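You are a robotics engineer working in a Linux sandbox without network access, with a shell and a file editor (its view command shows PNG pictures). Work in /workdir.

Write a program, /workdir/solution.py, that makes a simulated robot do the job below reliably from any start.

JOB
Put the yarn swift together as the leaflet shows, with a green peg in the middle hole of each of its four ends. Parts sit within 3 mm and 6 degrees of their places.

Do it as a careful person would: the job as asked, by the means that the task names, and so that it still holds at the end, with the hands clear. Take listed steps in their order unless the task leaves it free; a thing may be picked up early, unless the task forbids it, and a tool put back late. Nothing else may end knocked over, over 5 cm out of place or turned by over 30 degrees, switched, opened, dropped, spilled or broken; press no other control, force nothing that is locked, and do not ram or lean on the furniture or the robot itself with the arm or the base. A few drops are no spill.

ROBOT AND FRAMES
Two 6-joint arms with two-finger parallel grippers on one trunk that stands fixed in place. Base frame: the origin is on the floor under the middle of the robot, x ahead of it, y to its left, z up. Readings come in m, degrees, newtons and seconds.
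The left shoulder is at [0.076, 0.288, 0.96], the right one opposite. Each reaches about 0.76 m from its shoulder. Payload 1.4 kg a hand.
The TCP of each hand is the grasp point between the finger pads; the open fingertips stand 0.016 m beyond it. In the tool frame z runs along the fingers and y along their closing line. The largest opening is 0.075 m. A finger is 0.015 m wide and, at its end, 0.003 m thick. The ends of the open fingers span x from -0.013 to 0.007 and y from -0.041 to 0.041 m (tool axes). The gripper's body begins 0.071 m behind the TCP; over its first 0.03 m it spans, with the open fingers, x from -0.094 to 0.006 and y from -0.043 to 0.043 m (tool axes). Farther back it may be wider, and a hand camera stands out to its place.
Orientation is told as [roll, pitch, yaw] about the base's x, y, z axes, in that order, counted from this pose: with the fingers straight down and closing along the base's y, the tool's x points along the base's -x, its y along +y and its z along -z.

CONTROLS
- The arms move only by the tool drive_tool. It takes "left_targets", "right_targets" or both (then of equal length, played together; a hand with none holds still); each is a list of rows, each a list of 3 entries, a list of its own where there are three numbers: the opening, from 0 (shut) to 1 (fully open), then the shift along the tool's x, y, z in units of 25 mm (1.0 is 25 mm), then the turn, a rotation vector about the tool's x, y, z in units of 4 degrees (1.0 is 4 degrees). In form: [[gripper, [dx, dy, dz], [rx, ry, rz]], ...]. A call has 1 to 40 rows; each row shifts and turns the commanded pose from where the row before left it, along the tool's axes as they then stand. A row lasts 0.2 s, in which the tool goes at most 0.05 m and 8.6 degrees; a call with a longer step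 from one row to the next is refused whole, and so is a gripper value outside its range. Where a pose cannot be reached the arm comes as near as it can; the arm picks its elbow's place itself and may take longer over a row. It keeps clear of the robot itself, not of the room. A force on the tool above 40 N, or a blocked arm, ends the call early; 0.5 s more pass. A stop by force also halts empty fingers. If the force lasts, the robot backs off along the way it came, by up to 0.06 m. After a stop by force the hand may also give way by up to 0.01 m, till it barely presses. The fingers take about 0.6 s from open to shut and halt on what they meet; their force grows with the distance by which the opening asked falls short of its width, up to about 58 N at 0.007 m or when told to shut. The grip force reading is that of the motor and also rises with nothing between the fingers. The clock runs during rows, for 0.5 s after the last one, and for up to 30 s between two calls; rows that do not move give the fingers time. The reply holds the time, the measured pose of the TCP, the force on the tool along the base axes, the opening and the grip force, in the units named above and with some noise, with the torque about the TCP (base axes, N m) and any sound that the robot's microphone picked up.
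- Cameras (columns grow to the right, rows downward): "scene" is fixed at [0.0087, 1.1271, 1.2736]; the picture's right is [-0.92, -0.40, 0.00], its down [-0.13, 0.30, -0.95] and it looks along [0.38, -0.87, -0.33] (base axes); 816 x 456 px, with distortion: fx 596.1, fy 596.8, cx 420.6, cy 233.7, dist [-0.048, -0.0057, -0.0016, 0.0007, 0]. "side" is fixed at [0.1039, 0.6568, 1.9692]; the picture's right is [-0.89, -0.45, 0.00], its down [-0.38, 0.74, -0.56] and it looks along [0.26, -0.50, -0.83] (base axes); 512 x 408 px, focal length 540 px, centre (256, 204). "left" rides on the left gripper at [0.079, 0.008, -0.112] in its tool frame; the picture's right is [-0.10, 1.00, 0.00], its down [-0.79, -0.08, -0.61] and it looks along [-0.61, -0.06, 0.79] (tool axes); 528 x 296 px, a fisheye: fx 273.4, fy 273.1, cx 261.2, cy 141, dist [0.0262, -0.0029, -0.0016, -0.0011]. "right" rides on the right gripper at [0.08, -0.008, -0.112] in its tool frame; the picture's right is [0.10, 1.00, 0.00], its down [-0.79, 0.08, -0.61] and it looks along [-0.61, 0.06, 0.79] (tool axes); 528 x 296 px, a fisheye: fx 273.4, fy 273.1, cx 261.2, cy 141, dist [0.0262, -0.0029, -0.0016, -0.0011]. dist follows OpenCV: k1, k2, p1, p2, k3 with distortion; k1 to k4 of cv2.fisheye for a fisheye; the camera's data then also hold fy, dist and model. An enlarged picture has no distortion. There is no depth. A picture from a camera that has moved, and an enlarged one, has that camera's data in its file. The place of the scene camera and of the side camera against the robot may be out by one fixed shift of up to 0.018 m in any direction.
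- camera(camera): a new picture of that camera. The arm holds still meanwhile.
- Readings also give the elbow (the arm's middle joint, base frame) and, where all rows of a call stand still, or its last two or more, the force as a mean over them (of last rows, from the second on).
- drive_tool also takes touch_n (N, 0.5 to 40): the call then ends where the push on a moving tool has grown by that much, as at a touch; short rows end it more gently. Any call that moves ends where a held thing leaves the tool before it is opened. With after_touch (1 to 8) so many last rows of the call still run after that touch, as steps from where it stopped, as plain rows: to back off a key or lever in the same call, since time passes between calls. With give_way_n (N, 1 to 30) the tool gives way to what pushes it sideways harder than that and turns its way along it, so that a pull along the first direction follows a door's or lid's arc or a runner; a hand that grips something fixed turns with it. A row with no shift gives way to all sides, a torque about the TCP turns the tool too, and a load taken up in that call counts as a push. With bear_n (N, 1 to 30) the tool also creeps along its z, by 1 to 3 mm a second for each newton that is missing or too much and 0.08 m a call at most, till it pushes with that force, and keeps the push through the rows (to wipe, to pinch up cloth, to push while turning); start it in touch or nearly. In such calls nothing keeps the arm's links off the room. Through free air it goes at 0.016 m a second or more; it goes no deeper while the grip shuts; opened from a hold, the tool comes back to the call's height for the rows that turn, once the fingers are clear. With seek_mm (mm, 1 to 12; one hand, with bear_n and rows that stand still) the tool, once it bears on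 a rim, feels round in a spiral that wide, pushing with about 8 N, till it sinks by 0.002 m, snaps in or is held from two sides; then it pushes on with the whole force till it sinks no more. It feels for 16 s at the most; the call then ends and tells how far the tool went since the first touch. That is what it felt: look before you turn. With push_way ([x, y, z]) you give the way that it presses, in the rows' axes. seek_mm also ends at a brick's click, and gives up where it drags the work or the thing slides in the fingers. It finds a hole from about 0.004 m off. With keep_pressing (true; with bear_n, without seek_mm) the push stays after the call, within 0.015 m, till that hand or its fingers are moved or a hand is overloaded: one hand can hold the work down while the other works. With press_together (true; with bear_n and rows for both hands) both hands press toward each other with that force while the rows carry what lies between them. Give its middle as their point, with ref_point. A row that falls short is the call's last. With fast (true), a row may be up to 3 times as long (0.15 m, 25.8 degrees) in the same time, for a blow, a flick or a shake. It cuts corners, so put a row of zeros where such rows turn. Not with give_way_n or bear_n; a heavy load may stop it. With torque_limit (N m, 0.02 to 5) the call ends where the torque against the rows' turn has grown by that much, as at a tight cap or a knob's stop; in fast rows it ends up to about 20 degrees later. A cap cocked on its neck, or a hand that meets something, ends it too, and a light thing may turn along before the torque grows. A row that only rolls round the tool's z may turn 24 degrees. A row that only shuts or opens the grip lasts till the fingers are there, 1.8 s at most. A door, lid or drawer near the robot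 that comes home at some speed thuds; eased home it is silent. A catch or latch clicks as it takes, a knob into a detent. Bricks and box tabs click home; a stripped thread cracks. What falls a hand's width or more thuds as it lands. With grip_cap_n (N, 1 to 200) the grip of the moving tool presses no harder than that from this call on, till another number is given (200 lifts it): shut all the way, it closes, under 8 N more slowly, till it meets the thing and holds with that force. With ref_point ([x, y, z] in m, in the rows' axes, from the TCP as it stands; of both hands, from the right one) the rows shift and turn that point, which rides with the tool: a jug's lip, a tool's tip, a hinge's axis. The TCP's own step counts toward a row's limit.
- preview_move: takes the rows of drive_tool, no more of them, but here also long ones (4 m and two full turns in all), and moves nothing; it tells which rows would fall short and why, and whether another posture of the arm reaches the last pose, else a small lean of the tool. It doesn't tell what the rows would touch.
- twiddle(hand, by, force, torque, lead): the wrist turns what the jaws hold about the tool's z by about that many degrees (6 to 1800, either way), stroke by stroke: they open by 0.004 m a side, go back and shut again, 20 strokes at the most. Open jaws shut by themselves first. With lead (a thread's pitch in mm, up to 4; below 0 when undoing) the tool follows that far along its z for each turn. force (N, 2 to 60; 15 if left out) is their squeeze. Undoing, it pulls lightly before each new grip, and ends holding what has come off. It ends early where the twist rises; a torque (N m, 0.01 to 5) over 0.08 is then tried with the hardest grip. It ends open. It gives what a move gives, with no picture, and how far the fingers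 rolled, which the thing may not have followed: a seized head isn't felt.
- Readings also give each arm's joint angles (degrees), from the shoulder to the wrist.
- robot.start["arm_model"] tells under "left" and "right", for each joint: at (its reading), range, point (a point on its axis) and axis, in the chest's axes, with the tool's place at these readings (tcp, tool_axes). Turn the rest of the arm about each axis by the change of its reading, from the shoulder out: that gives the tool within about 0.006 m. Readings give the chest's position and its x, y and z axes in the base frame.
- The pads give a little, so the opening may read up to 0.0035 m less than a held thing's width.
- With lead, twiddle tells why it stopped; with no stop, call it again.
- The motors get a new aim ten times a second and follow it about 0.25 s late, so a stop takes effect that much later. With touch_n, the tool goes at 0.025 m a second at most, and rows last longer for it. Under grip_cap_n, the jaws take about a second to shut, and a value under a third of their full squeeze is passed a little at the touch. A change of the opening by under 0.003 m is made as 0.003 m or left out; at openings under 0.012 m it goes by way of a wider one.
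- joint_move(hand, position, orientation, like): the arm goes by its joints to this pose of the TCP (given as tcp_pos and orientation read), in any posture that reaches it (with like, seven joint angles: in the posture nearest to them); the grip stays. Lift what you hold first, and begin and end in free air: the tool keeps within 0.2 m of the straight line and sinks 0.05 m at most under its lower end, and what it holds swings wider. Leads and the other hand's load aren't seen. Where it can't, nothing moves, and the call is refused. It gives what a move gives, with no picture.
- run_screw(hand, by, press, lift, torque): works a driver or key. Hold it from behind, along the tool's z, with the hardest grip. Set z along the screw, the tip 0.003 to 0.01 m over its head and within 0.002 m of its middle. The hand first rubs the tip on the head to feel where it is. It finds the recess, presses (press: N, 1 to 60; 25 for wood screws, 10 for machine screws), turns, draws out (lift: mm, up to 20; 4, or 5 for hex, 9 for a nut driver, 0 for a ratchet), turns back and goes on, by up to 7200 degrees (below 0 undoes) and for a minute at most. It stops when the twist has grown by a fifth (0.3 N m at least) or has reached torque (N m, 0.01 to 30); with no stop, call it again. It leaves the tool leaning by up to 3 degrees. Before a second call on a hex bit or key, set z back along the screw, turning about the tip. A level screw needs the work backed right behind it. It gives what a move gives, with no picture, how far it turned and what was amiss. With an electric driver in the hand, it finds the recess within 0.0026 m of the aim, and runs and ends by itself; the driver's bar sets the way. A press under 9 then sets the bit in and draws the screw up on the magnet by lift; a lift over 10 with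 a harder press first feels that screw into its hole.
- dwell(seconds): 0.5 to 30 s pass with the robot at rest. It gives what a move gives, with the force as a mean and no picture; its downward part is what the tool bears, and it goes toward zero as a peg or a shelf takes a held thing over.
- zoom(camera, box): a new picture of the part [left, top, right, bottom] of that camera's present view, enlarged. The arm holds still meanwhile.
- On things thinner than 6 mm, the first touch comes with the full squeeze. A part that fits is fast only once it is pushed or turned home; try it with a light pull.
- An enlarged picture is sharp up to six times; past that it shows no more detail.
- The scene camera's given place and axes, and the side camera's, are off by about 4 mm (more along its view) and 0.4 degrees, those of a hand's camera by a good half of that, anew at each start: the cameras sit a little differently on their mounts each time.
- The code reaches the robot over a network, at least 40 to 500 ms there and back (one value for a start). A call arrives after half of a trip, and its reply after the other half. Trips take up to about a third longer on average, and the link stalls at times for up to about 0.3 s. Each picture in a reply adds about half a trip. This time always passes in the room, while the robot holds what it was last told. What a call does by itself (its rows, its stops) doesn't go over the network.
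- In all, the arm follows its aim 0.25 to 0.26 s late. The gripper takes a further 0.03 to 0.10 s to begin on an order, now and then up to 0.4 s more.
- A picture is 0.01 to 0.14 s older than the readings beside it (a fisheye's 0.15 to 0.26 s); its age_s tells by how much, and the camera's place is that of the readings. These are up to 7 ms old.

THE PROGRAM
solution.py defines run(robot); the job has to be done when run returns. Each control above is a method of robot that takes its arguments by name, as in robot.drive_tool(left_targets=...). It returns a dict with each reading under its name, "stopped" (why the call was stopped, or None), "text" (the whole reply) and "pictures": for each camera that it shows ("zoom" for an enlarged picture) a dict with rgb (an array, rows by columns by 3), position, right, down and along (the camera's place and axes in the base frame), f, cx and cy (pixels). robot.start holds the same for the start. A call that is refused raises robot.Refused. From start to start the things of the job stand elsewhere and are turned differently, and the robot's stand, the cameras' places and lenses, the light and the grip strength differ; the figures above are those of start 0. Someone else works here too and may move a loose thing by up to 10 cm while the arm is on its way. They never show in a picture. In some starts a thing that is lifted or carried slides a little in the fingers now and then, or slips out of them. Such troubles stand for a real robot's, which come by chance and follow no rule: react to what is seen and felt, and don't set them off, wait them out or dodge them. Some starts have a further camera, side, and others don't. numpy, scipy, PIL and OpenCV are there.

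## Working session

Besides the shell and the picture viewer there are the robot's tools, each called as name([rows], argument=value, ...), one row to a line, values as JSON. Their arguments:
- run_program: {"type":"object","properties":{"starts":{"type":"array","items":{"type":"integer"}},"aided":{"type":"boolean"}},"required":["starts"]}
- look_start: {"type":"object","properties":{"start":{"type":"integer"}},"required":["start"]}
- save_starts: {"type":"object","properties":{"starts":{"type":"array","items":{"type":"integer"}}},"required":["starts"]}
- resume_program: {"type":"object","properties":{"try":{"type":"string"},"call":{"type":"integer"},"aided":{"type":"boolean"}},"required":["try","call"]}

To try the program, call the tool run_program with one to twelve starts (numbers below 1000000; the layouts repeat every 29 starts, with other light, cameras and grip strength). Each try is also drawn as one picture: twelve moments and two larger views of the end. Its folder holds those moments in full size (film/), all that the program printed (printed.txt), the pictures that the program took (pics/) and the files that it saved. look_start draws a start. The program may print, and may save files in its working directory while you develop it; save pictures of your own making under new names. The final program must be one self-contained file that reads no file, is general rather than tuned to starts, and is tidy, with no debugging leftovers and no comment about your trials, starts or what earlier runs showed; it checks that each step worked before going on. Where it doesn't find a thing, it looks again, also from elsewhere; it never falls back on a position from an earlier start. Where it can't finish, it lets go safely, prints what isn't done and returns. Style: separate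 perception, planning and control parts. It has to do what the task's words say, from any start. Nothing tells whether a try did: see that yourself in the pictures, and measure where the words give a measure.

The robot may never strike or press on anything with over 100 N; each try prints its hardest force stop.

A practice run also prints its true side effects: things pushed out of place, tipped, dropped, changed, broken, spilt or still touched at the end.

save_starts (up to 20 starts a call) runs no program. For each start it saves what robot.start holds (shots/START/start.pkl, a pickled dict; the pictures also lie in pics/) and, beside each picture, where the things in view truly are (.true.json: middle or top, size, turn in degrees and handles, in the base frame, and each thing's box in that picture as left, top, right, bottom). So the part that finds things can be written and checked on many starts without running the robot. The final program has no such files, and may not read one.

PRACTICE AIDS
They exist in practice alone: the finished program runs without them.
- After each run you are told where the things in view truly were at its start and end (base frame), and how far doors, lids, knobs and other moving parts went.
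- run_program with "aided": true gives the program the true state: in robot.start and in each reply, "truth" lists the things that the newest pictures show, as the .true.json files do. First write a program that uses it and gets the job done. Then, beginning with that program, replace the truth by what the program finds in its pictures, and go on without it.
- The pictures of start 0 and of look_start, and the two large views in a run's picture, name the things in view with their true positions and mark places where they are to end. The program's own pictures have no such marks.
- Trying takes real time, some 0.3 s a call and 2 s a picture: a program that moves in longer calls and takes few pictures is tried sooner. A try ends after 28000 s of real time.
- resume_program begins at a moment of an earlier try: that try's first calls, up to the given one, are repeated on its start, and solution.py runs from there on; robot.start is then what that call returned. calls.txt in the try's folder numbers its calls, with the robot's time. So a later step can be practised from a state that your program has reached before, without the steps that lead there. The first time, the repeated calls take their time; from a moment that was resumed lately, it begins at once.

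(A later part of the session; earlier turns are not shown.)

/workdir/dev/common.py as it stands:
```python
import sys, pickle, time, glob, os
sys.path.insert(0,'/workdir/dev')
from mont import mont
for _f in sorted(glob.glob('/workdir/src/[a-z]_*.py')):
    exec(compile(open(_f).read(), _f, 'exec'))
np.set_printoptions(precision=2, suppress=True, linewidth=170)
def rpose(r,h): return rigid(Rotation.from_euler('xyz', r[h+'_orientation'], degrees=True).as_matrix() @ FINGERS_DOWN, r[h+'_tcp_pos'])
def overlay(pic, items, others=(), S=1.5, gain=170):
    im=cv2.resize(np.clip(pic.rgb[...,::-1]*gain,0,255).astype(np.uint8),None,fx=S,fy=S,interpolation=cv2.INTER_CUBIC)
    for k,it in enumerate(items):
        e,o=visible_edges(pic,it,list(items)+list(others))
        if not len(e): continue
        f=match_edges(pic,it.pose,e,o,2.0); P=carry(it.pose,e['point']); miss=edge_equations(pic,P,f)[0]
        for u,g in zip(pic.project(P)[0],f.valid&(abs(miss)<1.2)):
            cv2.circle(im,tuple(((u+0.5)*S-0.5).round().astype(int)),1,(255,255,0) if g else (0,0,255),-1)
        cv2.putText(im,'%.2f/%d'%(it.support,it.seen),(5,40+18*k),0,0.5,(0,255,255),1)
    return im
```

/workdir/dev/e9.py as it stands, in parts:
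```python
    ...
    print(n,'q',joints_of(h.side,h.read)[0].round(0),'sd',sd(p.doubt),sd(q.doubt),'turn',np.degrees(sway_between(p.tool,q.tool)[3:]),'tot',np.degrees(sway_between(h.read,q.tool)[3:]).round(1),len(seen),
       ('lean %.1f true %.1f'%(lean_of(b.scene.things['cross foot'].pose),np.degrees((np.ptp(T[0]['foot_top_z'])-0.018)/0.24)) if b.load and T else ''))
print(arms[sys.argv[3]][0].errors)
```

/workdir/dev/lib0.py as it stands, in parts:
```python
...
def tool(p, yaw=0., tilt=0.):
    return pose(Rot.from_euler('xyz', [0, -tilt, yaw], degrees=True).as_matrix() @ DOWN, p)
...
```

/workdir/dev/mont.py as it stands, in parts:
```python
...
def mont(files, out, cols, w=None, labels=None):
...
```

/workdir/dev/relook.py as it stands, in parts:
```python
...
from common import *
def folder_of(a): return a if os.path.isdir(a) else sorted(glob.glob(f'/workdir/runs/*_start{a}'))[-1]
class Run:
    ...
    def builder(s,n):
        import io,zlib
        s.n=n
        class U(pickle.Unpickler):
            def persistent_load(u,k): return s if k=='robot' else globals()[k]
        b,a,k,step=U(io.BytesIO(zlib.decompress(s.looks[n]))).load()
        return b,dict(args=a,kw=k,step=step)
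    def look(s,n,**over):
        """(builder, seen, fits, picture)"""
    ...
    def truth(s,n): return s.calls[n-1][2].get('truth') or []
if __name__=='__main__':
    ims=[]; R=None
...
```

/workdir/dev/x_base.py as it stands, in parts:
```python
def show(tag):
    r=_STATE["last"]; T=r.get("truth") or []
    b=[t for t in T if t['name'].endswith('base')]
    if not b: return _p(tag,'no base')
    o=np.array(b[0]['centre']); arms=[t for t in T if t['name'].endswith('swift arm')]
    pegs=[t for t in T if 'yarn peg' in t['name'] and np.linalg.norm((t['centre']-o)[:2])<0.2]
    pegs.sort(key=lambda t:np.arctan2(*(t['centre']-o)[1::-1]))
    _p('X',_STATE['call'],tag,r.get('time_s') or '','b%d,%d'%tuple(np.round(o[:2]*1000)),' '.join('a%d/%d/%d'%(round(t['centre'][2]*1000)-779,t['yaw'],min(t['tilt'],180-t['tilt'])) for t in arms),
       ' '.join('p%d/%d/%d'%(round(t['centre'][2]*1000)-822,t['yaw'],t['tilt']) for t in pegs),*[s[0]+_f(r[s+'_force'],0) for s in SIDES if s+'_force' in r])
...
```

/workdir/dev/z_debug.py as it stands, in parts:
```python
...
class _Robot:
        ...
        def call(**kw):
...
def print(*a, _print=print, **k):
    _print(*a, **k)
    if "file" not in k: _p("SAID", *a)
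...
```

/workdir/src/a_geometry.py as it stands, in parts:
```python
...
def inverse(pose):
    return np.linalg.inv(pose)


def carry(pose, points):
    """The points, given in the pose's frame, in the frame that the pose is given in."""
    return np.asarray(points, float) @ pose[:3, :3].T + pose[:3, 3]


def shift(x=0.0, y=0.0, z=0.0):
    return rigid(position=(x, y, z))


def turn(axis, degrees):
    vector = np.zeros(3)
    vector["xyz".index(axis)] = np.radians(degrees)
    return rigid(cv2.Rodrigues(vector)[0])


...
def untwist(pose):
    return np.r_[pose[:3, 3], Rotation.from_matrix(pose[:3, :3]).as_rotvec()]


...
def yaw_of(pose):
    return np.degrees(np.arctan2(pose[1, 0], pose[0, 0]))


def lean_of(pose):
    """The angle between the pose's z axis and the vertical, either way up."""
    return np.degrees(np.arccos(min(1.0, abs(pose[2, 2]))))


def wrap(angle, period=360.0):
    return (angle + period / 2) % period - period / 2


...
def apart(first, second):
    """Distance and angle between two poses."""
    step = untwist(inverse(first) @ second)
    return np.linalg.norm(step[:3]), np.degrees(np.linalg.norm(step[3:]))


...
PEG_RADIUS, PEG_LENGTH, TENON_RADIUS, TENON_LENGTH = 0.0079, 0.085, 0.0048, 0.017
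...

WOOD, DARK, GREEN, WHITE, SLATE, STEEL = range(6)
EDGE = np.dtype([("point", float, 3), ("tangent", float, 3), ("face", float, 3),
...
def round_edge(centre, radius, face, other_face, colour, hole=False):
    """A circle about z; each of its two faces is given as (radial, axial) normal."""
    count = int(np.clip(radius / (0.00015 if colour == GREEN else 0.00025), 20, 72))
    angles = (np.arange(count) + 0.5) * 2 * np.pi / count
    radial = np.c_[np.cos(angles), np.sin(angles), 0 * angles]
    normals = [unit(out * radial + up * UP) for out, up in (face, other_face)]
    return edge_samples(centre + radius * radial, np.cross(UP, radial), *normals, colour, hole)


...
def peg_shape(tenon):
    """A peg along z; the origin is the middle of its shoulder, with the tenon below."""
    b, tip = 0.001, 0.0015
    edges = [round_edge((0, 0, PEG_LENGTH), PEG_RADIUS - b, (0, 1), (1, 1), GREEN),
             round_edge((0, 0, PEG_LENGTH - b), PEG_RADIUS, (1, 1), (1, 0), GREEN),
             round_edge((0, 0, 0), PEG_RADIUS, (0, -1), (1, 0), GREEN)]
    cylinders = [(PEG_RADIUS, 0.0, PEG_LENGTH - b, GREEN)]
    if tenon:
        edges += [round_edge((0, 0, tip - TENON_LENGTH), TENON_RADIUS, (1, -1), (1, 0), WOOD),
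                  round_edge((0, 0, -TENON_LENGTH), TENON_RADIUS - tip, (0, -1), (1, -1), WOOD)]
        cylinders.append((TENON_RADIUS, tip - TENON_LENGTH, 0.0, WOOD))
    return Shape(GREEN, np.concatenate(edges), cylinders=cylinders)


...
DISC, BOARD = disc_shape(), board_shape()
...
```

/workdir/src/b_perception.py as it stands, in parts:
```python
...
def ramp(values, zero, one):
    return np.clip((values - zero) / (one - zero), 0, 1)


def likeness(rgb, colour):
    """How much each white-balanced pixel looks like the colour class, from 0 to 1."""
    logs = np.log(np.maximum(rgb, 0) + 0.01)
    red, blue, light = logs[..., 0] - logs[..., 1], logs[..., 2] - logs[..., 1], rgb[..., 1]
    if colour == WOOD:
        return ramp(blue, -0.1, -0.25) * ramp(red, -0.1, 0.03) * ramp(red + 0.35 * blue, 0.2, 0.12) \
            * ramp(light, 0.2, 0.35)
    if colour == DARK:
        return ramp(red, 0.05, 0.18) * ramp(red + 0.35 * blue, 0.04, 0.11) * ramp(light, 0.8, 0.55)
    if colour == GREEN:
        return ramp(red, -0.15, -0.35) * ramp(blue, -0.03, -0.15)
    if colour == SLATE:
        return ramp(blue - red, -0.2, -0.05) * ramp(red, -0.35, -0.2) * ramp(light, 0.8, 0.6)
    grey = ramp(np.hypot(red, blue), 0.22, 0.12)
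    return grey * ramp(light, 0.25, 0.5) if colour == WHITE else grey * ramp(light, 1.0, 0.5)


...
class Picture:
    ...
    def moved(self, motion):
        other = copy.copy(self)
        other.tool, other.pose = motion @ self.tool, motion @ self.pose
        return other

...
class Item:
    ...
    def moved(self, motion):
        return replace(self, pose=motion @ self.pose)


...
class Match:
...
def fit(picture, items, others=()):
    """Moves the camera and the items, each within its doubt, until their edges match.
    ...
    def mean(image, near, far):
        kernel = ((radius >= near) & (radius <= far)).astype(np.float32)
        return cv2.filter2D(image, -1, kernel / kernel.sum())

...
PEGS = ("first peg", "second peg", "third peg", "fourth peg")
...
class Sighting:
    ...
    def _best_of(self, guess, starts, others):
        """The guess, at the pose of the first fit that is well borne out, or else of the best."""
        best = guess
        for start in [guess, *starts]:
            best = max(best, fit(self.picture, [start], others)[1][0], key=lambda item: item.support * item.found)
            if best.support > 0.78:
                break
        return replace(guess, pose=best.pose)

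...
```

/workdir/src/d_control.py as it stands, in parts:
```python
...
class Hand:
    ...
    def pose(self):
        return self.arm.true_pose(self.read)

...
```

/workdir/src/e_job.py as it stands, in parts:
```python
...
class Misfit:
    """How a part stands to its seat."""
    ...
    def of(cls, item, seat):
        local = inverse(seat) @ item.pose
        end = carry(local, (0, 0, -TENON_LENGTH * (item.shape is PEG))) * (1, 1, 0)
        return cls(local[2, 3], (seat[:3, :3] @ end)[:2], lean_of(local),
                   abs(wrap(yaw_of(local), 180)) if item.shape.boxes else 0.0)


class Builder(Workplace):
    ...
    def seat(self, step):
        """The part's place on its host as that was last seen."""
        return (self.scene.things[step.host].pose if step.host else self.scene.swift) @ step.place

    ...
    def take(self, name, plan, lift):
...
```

View /workdir/dev/m1.png

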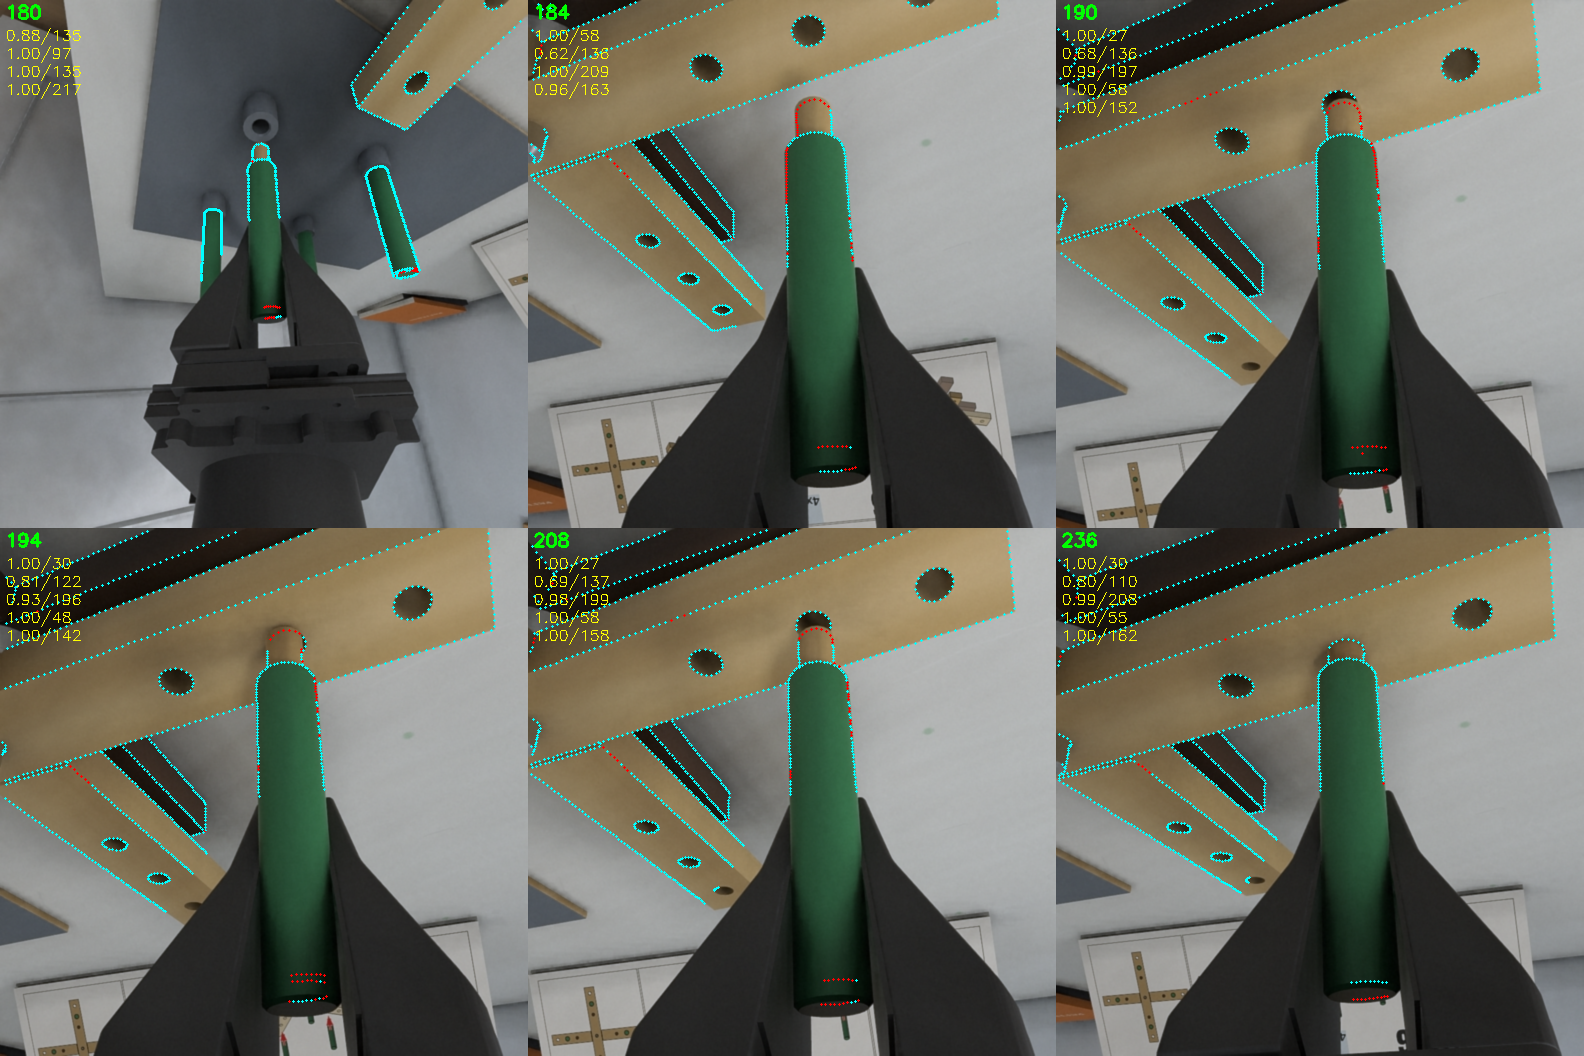

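```bash
cd /workdir/dev && cat c2.py && cat > t40.py <<'E'
from relook import *
ims=[]
for s,n,(x,y,w,h) in ((2,184,(240,420,130,90)),(2,236,(240,420,130,90)),(2,177,(220,260,130,90)),(2,180,(350,220,130,90)),(2,184,(225,80,130,90)),(2,173,(200,130,130,90))):
    R=Run(folder_of(str(s))); im=cv2.imread(R.files[n])[y:y+h,x:x+w].astype(np.float32)
    im=(im/255)**0.55*255
    ims.append(cv2.resize(im.astype(np.uint8),None,fx=4,fy=4,interpolation=cv2.INTER_CUBIC))
mont(ims,'m1.png',3)
E
python3 t40.py
```

```text
"""c2.py RUN scale call:x0,y0,w,h ... : enlarged raw crops of recorded zooms"""
from relook import *
R=Run(folder_of(sys.argv[1])); S=int(sys.argv[2]); ims=[]
for a in sys.argv[3:]:
    n,b=a.split(':'); x,y,w,h=map(int,b.split(','))
    im=cv2.imread(R.files[int(n)])[y:y+h,x:x+w]
    im=np.clip((im/255.)**0.7*1.15,0,1)*255
    im=cv2.resize(im.astype(np.uint8),None,fx=S,fy=S,interpolation=cv2.INTER_CUBIC); cv2.putText(im,n,(5,18),0,0.6,(0,255,0),2); ims.append(im)
mont(ims,'/workdir/dev/m1.png',min(4,len(ims)))
```

View /workdir/dev/m1.png

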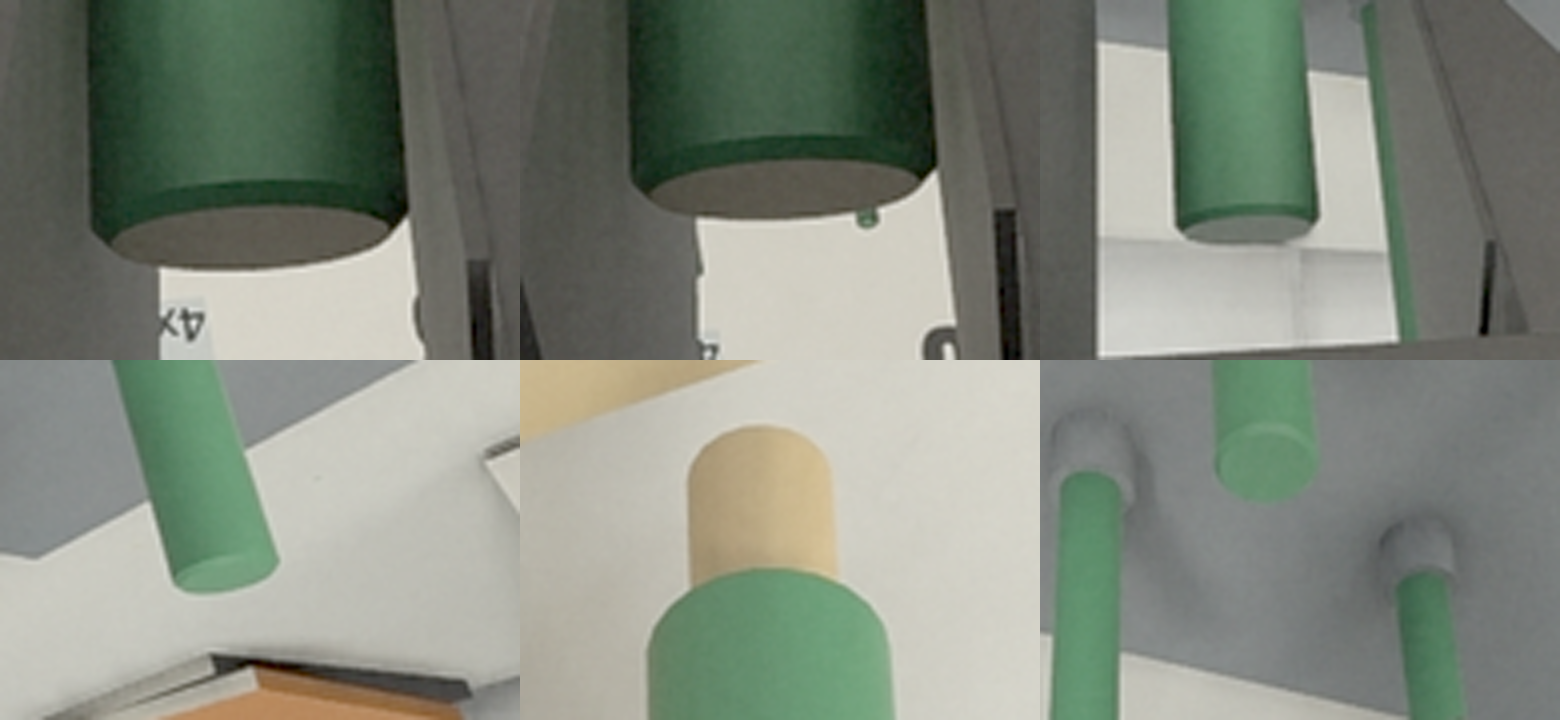

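```bash
cd /workdir/dev && cat > chain.py <<'E'
"""chain.py RUN... : replays the looks at held pegs with the present source, carrying the hold from look to look"""
from relook import *
from multiprocessing import Pool
def carries(R):
    out=[];cur=None
    for n in sorted(k for k in R.looks if k>0 and k in R.files):
        b,L=R.builder(n)
        if b.load and b.load.name in PEGS:
            if cur is None: cur=[prev]; out.append(cur)
            cur.append(n)
        else: cur=None
        prev=n
    return out
def go(arg):
    folder,seq=arg; R=Run(folder); lines=[]; res=[]
    b,seen,fits,q=R.look(seq[0]); b1,L=R.builder(seq[1]); name=b1.load.name; step=L['step']
    hold=inverse(b.hand.pose)@b.scene.things[name].pose; plan=b1.load.plan
    for k,n in enumerate(seq[1:VIEWS]):
        b,L=R.builder(n); b.load.pose=hold
        try: seen=b.look(*L['args'],**L['kw'])
        except Exception as e: lines.append(repr(e)); break
        hold=b.load.pose
        if k==0: hold=shift(y=-carry(hold,plan.grip.tool[:3,3])[1])@hold
        if name not in seen: lines.append('%d:--'%n); continue
        it=b.scene.things[name]; T=R.truth(n); mid=carry(it.pose,(0,0,0.034))
        t=min((t for t in T if 'yarn peg' in t['name']),key=lambda t:np.linalg.norm(t['centre']-mid))
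        if step.host in seen:
            host=min((t for t in T if t['name'].endswith('swift arm')),key=lambda t:abs(wrap(t['yaw']-yaw_of(b.scene.things[step.host].pose),180)))
            e=(mid-b.scene.things[step.host].place)-(np.array(t['centre'])-host['centre'])
            e=turn('z',180-yaw_of(b.hand.pose))[:3,:3]@e*1000
            res.append((*e,lean_of(it.pose)-t['tilt'],it.support))
    res=np.array(res).reshape(-1,5)
    return '%s #%d %s tilt %.0f z%.0f n%d mean %s sd %s worst %s %s'%(folder[-11:],seq[0],plan.side[0],lean_of(plan.grip.tool),1000*plan.grip.tool[2,3],len(res),res.mean(0),res.std(0)[:4],abs(res).max(0,initial=0)[:3],' '.join(lines))
VIEWS=int(os.environ.get('VIEWS',16))
if __name__=='__main__':
    jobs=[(f,s) for a in sys.argv[1:] for f in sorted(glob.glob('/workdir/runs/'+a)) for s in carries(Run(f)) if len(s)>3]
    np.set_printoptions(precision=1)
    with Pool(2) as p:
        for l in p.imap(go,jobs): print(l,flush=True)
E
time OMP_NUM_THREADS=1 python3 chain.py '027_start*' 2>&1 | cut -c1-200
```

```text
/027_start1 #486 r tilt 20 z52 n14 mean [-0.3 -0.9  0.8  0.   1. ] sd [0.5 0.4 0.4 0.7] worst [1.5 1.6 1.4] 
/027_start1 #529 r tilt 28 z51 n11 mean [-0.7  0.1  0.7 -0.4  1. ] sd [0.4 0.4 0.4 0.5] worst [1.4 0.8 1.2] 
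/027_start1 #565 r tilt 10 z52 n14 mean [0.1 0.  0.8 0.1 1. ] sd [0.3 0.5 0.4 0.2] worst [0.7 1.  1.3] 
/027_start1 #617 r tilt 20 z52 n14 mean [-0.6 -0.1 -0.   0.1  1. ] sd [0.5 0.3 0.3 0.4] worst [1.7 0.6 0.6] 
027_start10 #166 r tilt 20 z52 n14 mean [-0.5 -0.8  0.4 -0.1  1. ] sd [0.4 0.5 0.3 0.5] worst [1.2 1.8 1.1] 
027_start10 #227 r tilt 10 z52 n7 mean [-0.1 -0.5  0.8  0.   1. ] sd [0.3 0.3 0.2 0.6] worst [0.5 1.2 1.1] 
027_start10 #257 r tilt 20 z52 n9 mean [-0.5 -0.1 -0.1  0.2  1. ] sd [0.2 0.4 0.2 0.1] worst [0.7 0.6 0.3] 
027_start10 #294 r tilt 10 z52 n14 mean [-0.1  0.1  0.  -0.1  1. ] sd [0.6 0.3 0.5 0.4] worst [1.2 0.7 1.2] 
027_start12 #170 r tilt 35 z51 n14 mean [ 1.4 -0.2 -1.2 -1.9  0.8] sd [0.7 0.4 0.6 1.4] worst [2.6 1.1 2. ] 
027_start12 #213 r tilt 42 z50 n12 mean [ 0.9  0.2 -0.1 -0.6  1. ] sd [0.4 0.4 0.3 0.4] worst [1.5 1.2 0.5] 
027_start12 #256 r tilt 20 z52 n14 mean [0.2 0.6 0.5 0.1 0.8] sd [0.2 0.4 0.3 0.2] worst [0.5 1.3 1. ] 
027_start12 #358 r tilt 20 z52 n13 mean [-0.5  0.4 -1.3  0.3  0.9] sd [1.2 0.3 2.2 1.1] worst [3.3 1.  5.6] 388:--
/027_start2 #177 l tilt 28 z51 n15 mean [ 1.8  0.  -3.4 -0.8  0.8] sd [0.4 0.6 1.  0.9] worst [2.5 1.  4.6] 
/027_start6 #190 l tilt 42 z50 n10 mean [ 0.7 -0.5 -0.6 -1.3  0.9] sd [0.7 0.4 1.4 1.5] worst [1.5 1.  3.7] 
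/027_start6 #229 l tilt 28 z51 n14 mean [ 5.1 -0.7 -3.5 -1.1  0.7] sd [1.3 0.7 0.7 1.1] worst [8.5 1.6 4.6] 
/027_start6 #309 r tilt 20 z52 n14 mean [-0.8 -0.4  0.7 -0.   1. ] sd [0.3 0.7 0.3 0.5] worst [1.3 2.3 1.3] 
/027_start6 #369 r tilt 20 z52 n14 mean [-0.4  0.2  0.3  0.1  1. ] sd [0.4 0.3 0.3 0.2] worst [0.9 0.6 0.8] 
/027_start9 #218 r tilt 28 z51 n8 mean [-1.1 -0.   0.7  0.2  1. ] sd [0.3 0.4 0.4 0.3] worst [1.6 0.6 1.6] 
/027_start9 #246 r tilt 42 z50 n14 mean [-0.1 -0.1  0.7 -0.8  1. ] sd [0.4 0.5 0.6 0.5] worst [1. 1. 2.] 
/027_start9 #307 r tilt 20 z52 n14 mean [-0.4 -0.4  0.2  0.2  0.9] sd [0.3 0.3 0.5 0.2] worst [1.  1.  1.5] 
/027_start9 #357 r tilt 20 z52 n11 mean [ 1.3 -0.4 -2.1  0.1  0.9] sd [1.4 0.5 2.7 0.9] worst [4.1 1.1 6.9] 
real	1m17.063s
user	2m26.646s
sys	0m1.192s
```

```bash
cd /workdir && cp -r src bak/src_5 && python3 - <<'E'
p='src/a_geometry.py'; s=open(p).read()
s=s.replace('''    """A peg along z; the origin is the middle of its shoulder, with the tenon below."""
    b, tip = 0.001, 0.0015
    edges = [round_edge((0, 0, PEG_LENGTH), PEG_RADIUS - b, (0, 1), (1, 1), GREEN),''','''    """A peg along z; the origin is the middle of its shoulder, with the tenon below.

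    Seen at a grazing angle its glossy top looks grey, and the green ends at the near rim.
    """
    b, tip, gloss = 0.001, 0.0015, 0.5
    edges = [round_edge((0, 0, PEG_LENGTH), PEG_RADIUS - b, (-gloss, 1), (1, 1), GREEN),''')
open(p,'w').write(s)
E
cd dev; time OMP_NUM_THREADS=1 python3 chain.py '027_start*' 2>&1 | cut -c1-200
```

```text
/027_start1 #486 r tilt 20 z52 n14 mean [-0.3 -0.9  0.9  0.   1. ] sd [0.5 0.4 0.4 0.7] worst [1.4 1.6 1.4] 
/027_start1 #529 r tilt 28 z51 n11 mean [-0.6  0.1  0.6 -0.3  1. ] sd [0.4 0.4 0.4 0.4] worst [1.2 0.8 1.1] 
/027_start1 #565 r tilt 10 z52 n14 mean [0.1 0.  0.8 0.1 1. ] sd [0.3 0.5 0.4 0.2] worst [0.7 0.9 1.3] 
/027_start1 #617 r tilt 20 z52 n14 mean [-0.6 -0.1 -0.1  0.1  1. ] sd [0.5 0.3 0.3 0.3] worst [1.7 0.6 0.6] 
027_start10 #166 r tilt 20 z52 n14 mean [-0.5 -0.7  0.5 -0.1  1. ] sd [0.4 0.4 0.3 0.3] worst [1.  1.5 1.1] 
027_start10 #227 r tilt 10 z52 n7 mean [-0.1 -0.5  0.8  0.   1. ] sd [0.3 0.3 0.2 0.6] worst [0.5 1.2 1.1] 
027_start10 #257 r tilt 20 z52 n9 mean [-0.5 -0.1 -0.1  0.2  1. ] sd [0.2 0.4 0.2 0.1] worst [0.7 0.6 0.3] 
027_start10 #294 r tilt 10 z52 n14 mean [-0.1  0.1  0.  -0.1  1. ] sd [0.6 0.3 0.5 0.4] worst [1.2 0.7 1.2] 
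027_start12 #170 r tilt 35 z51 n14 mean [ 0.1 -0.3  0.9 -0.3  0.9] sd [0.6 0.4 0.4 0.4] worst [1.1 1.1 1.5] 
027_start12 #213 r tilt 42 z50 n12 mean [ 0.7  0.2 -0.1 -0.5  0.9] sd [0.5 0.4 0.3 0.6] worst [1.4 1.2 0.5] 
027_start12 #256 r tilt 20 z52 n14 mean [0.2 0.6 0.4 0.1 0.9] sd [0.2 0.4 0.3 0.2] worst [0.5 1.3 1. ] 
027_start12 #358 r tilt 20 z52 n14 mean [-0.3  0.3 -1.9  0.5  0.8] sd [1.3 0.4 2.8 1.5] worst [3.4 1.  6.8] 
/027_start2 #177 l tilt 28 z51 n15 mean [-0.5  0.2  0.1  0.2  1. ] sd [0.6 0.6 0.9 0.5] worst [1.6 1.2 2. ] 
/027_start6 #190 l tilt 42 z50 n3 mean [  5.3  -1.3 -23.6  20.1   0.6] sd [2.5 0.9 6.2 7.7] worst [ 8.8  2.5 30.5] 197:-- 199:-- 201:-- 205:-- 208:-- 211:-- 213:--
/027_start6 #229 l tilt 28 z51 n14 mean [ 2.  -0.6 -1.  -0.4  0.8] sd [1.  0.5 0.9 1.3] worst [3.8 1.3 2.7] 
/027_start6 #309 r tilt 20 z52 n14 mean [-0.8 -0.4  0.8  0.   1. ] sd [0.3 0.7 0.4 0.3] worst [1.3 2.3 1.6] 
/027_start6 #369 r tilt 20 z52 n14 mean [-0.4  0.2  0.3  0.1  1. ] sd [0.4 0.3 0.3 0.2] worst [0.9 0.6 0.8] 
/027_start9 #218 r tilt 28 z51 n8 mean [-1.3 -0.   0.8  0.2  0.9] sd [0.3 0.4 0.5 0.4] worst [1.9 0.6 1.8] 
/027_start9 #246 r tilt 42 z50 n14 mean [-1.3 -0.2  0.9  1.3  0.9] sd [0.4 0.5 0.6 0.5] worst [2.  1.  2.1] 
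/027_start9 #307 r tilt 20 z52 n14 mean [-0.4 -0.4  0.2  0.2  0.9] sd [0.3 0.3 0.5 0.2] worst [1.  1.  1.6] 
/027_start9 #357 r tilt 20 z52 n11 mean [ 1.  -0.4 -0.6 -0.1  0.9] sd [1.2 0.5 0.3 0.4] worst [3.7 1.1 1.1] 
real	1m7.144s
user	2m9.214s
sys	0m0.624s
```

```bash
cd /workdir/dev && cat > chainv.py <<'E'
"""chainv.py START first call... : like chain.py for one carry; overlays the given calls"""
from chain import *
R=Run(folder_of(sys.argv[1])); seq=[s for s in carries(R) if s[0]==int(sys.argv[2])][0]; want=[int(a) for a in sys.argv[3:]]; ims=[]
def draw(n,b,seen,q,name):
    im=overlay(q,[b.scene.things[k] for k in seen],[v for k,v in b.scene.things.items() if k not in seen and v.shape is not BOARD],S=1)
    cv2.putText(im,str(n),(5,18),0,0.6,(0,255,0),2); ims.append(im)
b,seen,fits,q=R.look(seq[0]); b1,L=R.builder(seq[1]); name=b1.load.name; step=L['step']
if seq[0] in want: draw(seq[0],b,seen,q,name)
hold=inverse(b.hand.pose)@b.scene.things[name].pose; plan=b1.load.plan
print(seq[0],untwist(plan.grip.tool@hold)*[1e3,1e3,1e3,57.3,57.3,57.3])
for k,n in enumerate(seq[1:]):
    if n>max(want): break
    b,L=R.builder(n); b.load.pose=hold; pics=[]; take=b.hand.picture; b.hand.picture=lambda *a:(pics.append(take(*a)),pics[0])[1]
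    seen=b.look(*L['args'],**L['kw']); hold=b.load.pose
    if k==0: hold=shift(y=-carry(hold,plan.grip.tool[:3,3])[1])@hold
    m=Misfit.of(b.scene.things[name],b.seat(step)); it=b.scene.things[name]
    t=min((t for t in R.truth(n) if 'yarn peg' in t['name']),key=lambda t:np.linalg.norm(t['centre']-it.place))
    print(n,name in seen,'%.2f'%it.support,untwist(plan.grip.tool@hold)*[1e3,1e3,1e3,57.3,57.3,57.3],'h%.1f'%(m.height*1000),'true z',round(t['centre'][2]*1000)-822,t['tilt'],'lean %.1f'%lean_of(it.pose))
    if n in want: draw(n,b,seen,pics[0].moved(b.hand.pose@inverse(pics[0].tool)),name)
mont(ims,'m1.png',min(3,len(ims)))
E
python3 chainv.py 6 190 190 193 195 197 199 201
```

```text
190 [ 0.11  0.98 -0.42 -0.06 -1.31 -0.33]
193 True 0.68 [ 21.57   1.57  -7.75   1.84 -26.29   0.1 ] h-1.2 true z 10 2 lean 25.7
195 True 0.65 [ 21.46   0.61  -7.77   1.17 -26.16  -0.06] h110.9 true z 124 7 lean 19.1
197 False 0.00 [ 21.46   0.61  -7.77   1.17 -26.16  -0.06] h34.8 true z 48 6 lean 20.1
199 False 0.00 [ 21.46   0.61  -7.77   1.17 -26.16  -0.06] h15.8 true z 27 2 lean 24.3
201 False 0.00 [ 21.46   0.61  -7.77   1.17 -26.16  -0.06] h10.8 true z 22 1 lean 24.6
```

View /workdir/dev/m1.png

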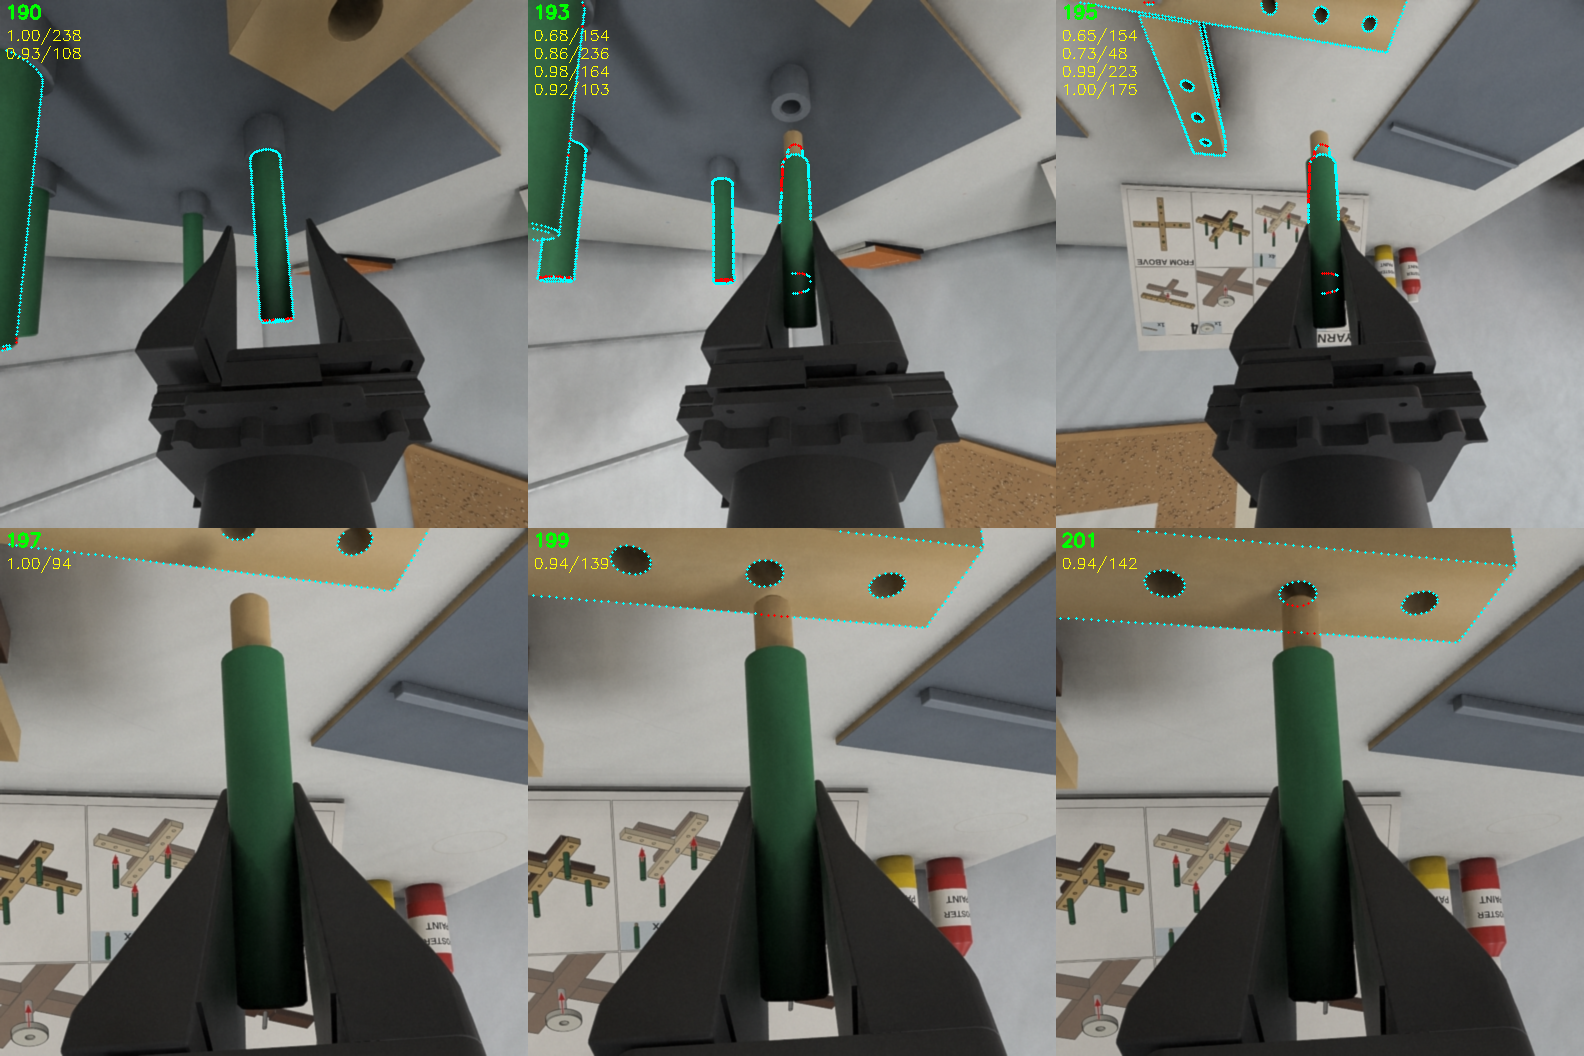

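```bash
cd /workdir && cp bak/src_5/a_geometry.py src/ && python3 - <<'E'
p='src/a_geometry.py'; s=open(p).read()
s=s.replace('''    b, tip = 0.001, 0.0015
    edges = [round_edge((0, 0, PEG_LENGTH), PEG_RADIUS - b, (0, 1), (1, 1), GREEN),
             round_edge((0, 0, PEG_LENGTH - b), PEG_RADIUS, (1, 1), (1, 0), GREEN),''','''    b, tip, top = 0.001, 0.0015, SHADED if tenon else GREEN     # a peg in the hand has its top in the shade
    edges = [round_edge((0, 0, PEG_LENGTH), PEG_RADIUS - b, (0, 1), (1, 1), top),
             round_edge((0, 0, PEG_LENGTH - b), PEG_RADIUS, (1, 1), (1, 0), top),''')
s=s.replace("WOOD, DARK, GREEN, WHITE, SLATE, STEEL = range(6)","WOOD, DARK, GREEN, SHADED, WHITE, SLATE, STEEL = range(7)")
s=s.replace("(0.00015 if colour == GREEN else 0.00025)","(0.00015 if colour in (GREEN, SHADED) else 0.00025)")
open(p,'w').write(s)
p='src/b_perception.py'; s=open(p).read()
s=s.replace('''    if colour == SLATE:
        return''','''    if colour == SHADED:
        return np.maximum(likeness(rgb, GREEN), ramp(light, 0.5, 0.3))
    if colour == SLATE:
        return''')
s=s.replace('''        """The guess, at the pose of the first fit that is well borne out, or else of the best."""
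        best = guess
        for start in [guess, *starts]:
            best = max(best, fit(self.picture, [start], others)[1][0], key=lambda item: item.support * item.found)
            if best.support > 0.78:
                break
''','''        """The guess, at the pose of the first fit that is well borne out, or else of the best nearby."""
        best = guess
        for count, start in enumerate([guess, *starts]):
            best = max(best, fit(self.picture, [start], others)[1][0],
                       key=lambda item: item.found * (item.support - 0.005 * apart(guess.pose, item.pose)[1]))
            if best.support > max(0.78, 0.94 - 0.08 * count):
                break
''')
open(p,'w').write(s)
E
cd dev; time OMP_NUM_THREADS=1 python3 chain.py '027_start*' 2>&1 | cut -c1-200
```

```text
/027_start1 #486 r tilt 20 z52 n14 mean [-0.3 -0.9  0.9  0.   1. ] sd [0.5 0.4 0.4 0.7] worst [1.4 1.6 1.4] 
/027_start1 #529 r tilt 28 z51 n11 mean [-0.6  0.1  0.6 -0.3  1. ] sd [0.4 0.4 0.4 0.4] worst [1.4 0.8 1.2] 
/027_start1 #565 r tilt 10 z52 n14 mean [0.1 0.  0.8 0.1 1. ] sd [0.3 0.5 0.4 0.2] worst [0.7 1.  1.3] 
/027_start1 #617 r tilt 20 z52 n14 mean [-0.6 -0.1 -0.   0.1  1. ] sd [0.5 0.3 0.3 0.4] worst [1.7 0.6 0.6] 
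027_start10 #166 r tilt 20 z52 n14 mean [-0.5 -0.8  0.5 -0.1  1. ] sd [0.4 0.4 0.4 0.3] worst [1.1 1.5 1.1] 
027_start10 #227 r tilt 10 z52 n7 mean [-0.1 -0.5  0.8  0.   1. ] sd [0.3 0.3 0.2 0.6] worst [0.5 1.2 1.1] 
027_start10 #257 r tilt 20 z52 n9 mean [-0.5 -0.1 -0.1  0.2  1. ] sd [0.2 0.4 0.2 0.1] worst [0.7 0.6 0.3] 
027_start10 #294 r tilt 10 z52 n14 mean [-0.1  0.1  0.  -0.1  1. ] sd [0.6 0.3 0.5 0.4] worst [1.2 0.7 1.2] 
027_start12 #170 r tilt 35 z51 n14 mean [ 1.7 -0.2 -1.3 -1.7  0.8] sd [0.7 0.4 0.7 1.3] worst [3.3 1.1 2. ] 
027_start12 #213 r tilt 42 z50 n12 mean [ 0.9  0.2 -0.1 -0.6  1. ] sd [0.4 0.4 0.3 0.4] worst [1.5 1.2 0.5] 
027_start12 #256 r tilt 20 z52 n14 mean [0.2 0.6 0.5 0.1 0.9] sd [0.2 0.4 0.3 0.2] worst [0.5 1.3 1. ] 
027_start12 #358 r tilt 20 z52 n14 mean [-0.4  0.3 -1.7  0.1  0.9] sd [1.3 0.4 2.7 1.1] worst [3.4 1.  7.6] 
/027_start2 #177 l tilt 28 z51 n15 mean [ 1.7  0.  -2.9 -0.1  0.8] sd [0.5 0.6 1.4 1.6] worst [2.6 1.  4.9] 
/027_start6 #190 l tilt 42 z50 n10 mean [ 0.2 -0.5  0.1 -0.2  1. ] sd [0.8 0.4 1.6 1.8] worst [1.9 0.9 3.8] 
/027_start6 #229 l tilt 28 z51 n14 mean [ 2.1 -0.6 -0.6  0.2  0.9] sd [0.8 0.5 1.4 1.6] worst [3.6 1.3 4.6] 
/027_start6 #309 r tilt 20 z52 n14 mean [-0.8 -0.4  0.8  0.   1. ] sd [0.3 0.7 0.4 0.3] worst [1.4 2.3 1.6] 
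/027_start6 #369 r tilt 20 z52 n14 mean [-0.4  0.2  0.3  0.1  1. ] sd [0.4 0.3 0.3 0.2] worst [0.9 0.6 0.8] 
/027_start9 #218 r tilt 28 z51 n8 mean [-1.1 -0.   0.7  0.2  0.9] sd [0.3 0.4 0.4 0.3] worst [1.6 0.6 1.6] 
/027_start9 #246 r tilt 42 z50 n14 mean [-0.1 -0.1  0.7 -0.8  1. ] sd [0.4 0.5 0.6 0.5] worst [1. 1. 2.] 
/027_start9 #307 r tilt 20 z52 n14 mean [-0.4 -0.4  0.2  0.2  0.9] sd [0.3 0.3 0.5 0.2] worst [1.  1.  1.5] 
/027_start9 #357 r tilt 20 z52 n11 mean [ 1.3 -0.4 -2.4  0.4  0.9] sd [1.4 0.5 3.1 1.2] worst [4.1 1.1 8.2] 
real	1m14.810s
user	2m22.158s
sys	0m0.806s
```

```bash
cd /workdir/dev && python3 chainv.py 2 177 180 184 190 && cp m1.png m2.png && python3 chainv.py 9 357 366 375 377 | tail -8 && python3 -c "
import cv2,numpy as np
cv2.imwrite('m1.png',np.vstack([cv2.imread('m2.png'),cv2.imread('m1.png')]))"
```

```text
177 [-0.94  0.67 -0.4  -0.21 -0.48 -0.06]
180 True 0.87 [ 1.19 -0.08 -1.09 -0.09 -2.43 -0.06] h7.8 true z 11 1 lean 1.5
182 True 0.87 [ 1.35 -0.19 -1.23  0.04 -2.58 -0.06] h115.9 true z 120 1 lean 0.8
184 True 0.64 [ 1.19 -0.12 -1.17  0.29 -2.85 -0.04] h48.0 true z 52 0 lean 1.4
186 True 0.64 [ 1.12 -0.41 -1.08 -0.4  -2.98 -0.06] h24.1 true z 28 1 lean 0.5
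188 True 0.70 [ 1.02 -0.39 -0.94 -0.39 -3.24 -0.09] h20.5 true z 24 2 lean 0.3
190 True 0.68 [ 1.   -0.4  -0.99 -0.39 -3.25 -0.09] h20.8 true z 25 2 lean 0.3
364 True 1.00 [ 1.03 -0.22  0.46 -0.13  0.18 -0.1 ] h43.8 true z 44 1 lean 0.3
366 True 0.90 [ 0.89 -0.25  0.63 -0.12  0.08 -0.1 ] h23.9 true z 24 0 lean 0.2
368 True 0.92 [ 0.87 -0.27  0.63 -0.21  0.03 -0.1 ] h16.0 true z 15 0 lean 0.2
370 True 0.98 [ 1.   -0.39  0.6  -0.36 -0.09 -0.1 ] h10.1 true z 10 1 lean 1.1
371 True 0.98 [ 1.14 -0.35  0.6  -0.31 -0.3  -0.1 ] h10.1 true z 10 1 lean 1.2
373 True 0.79 [ 1.61 -0.3   0.63 -0.21 -1.   -0.1 ] h1.5 true z 2 1 lean 0.9
375 True 0.86 [ 1.53 -0.34  0.65 -0.26 -1.08 -0.1 ] h0.5 true z 0 1 lean 0.3
377 True 0.86 [ 3.38 -0.43 -5.35 -0.37 -3.01 -0.1 ] h-4.7 true z 1 1 lean 1.9
```

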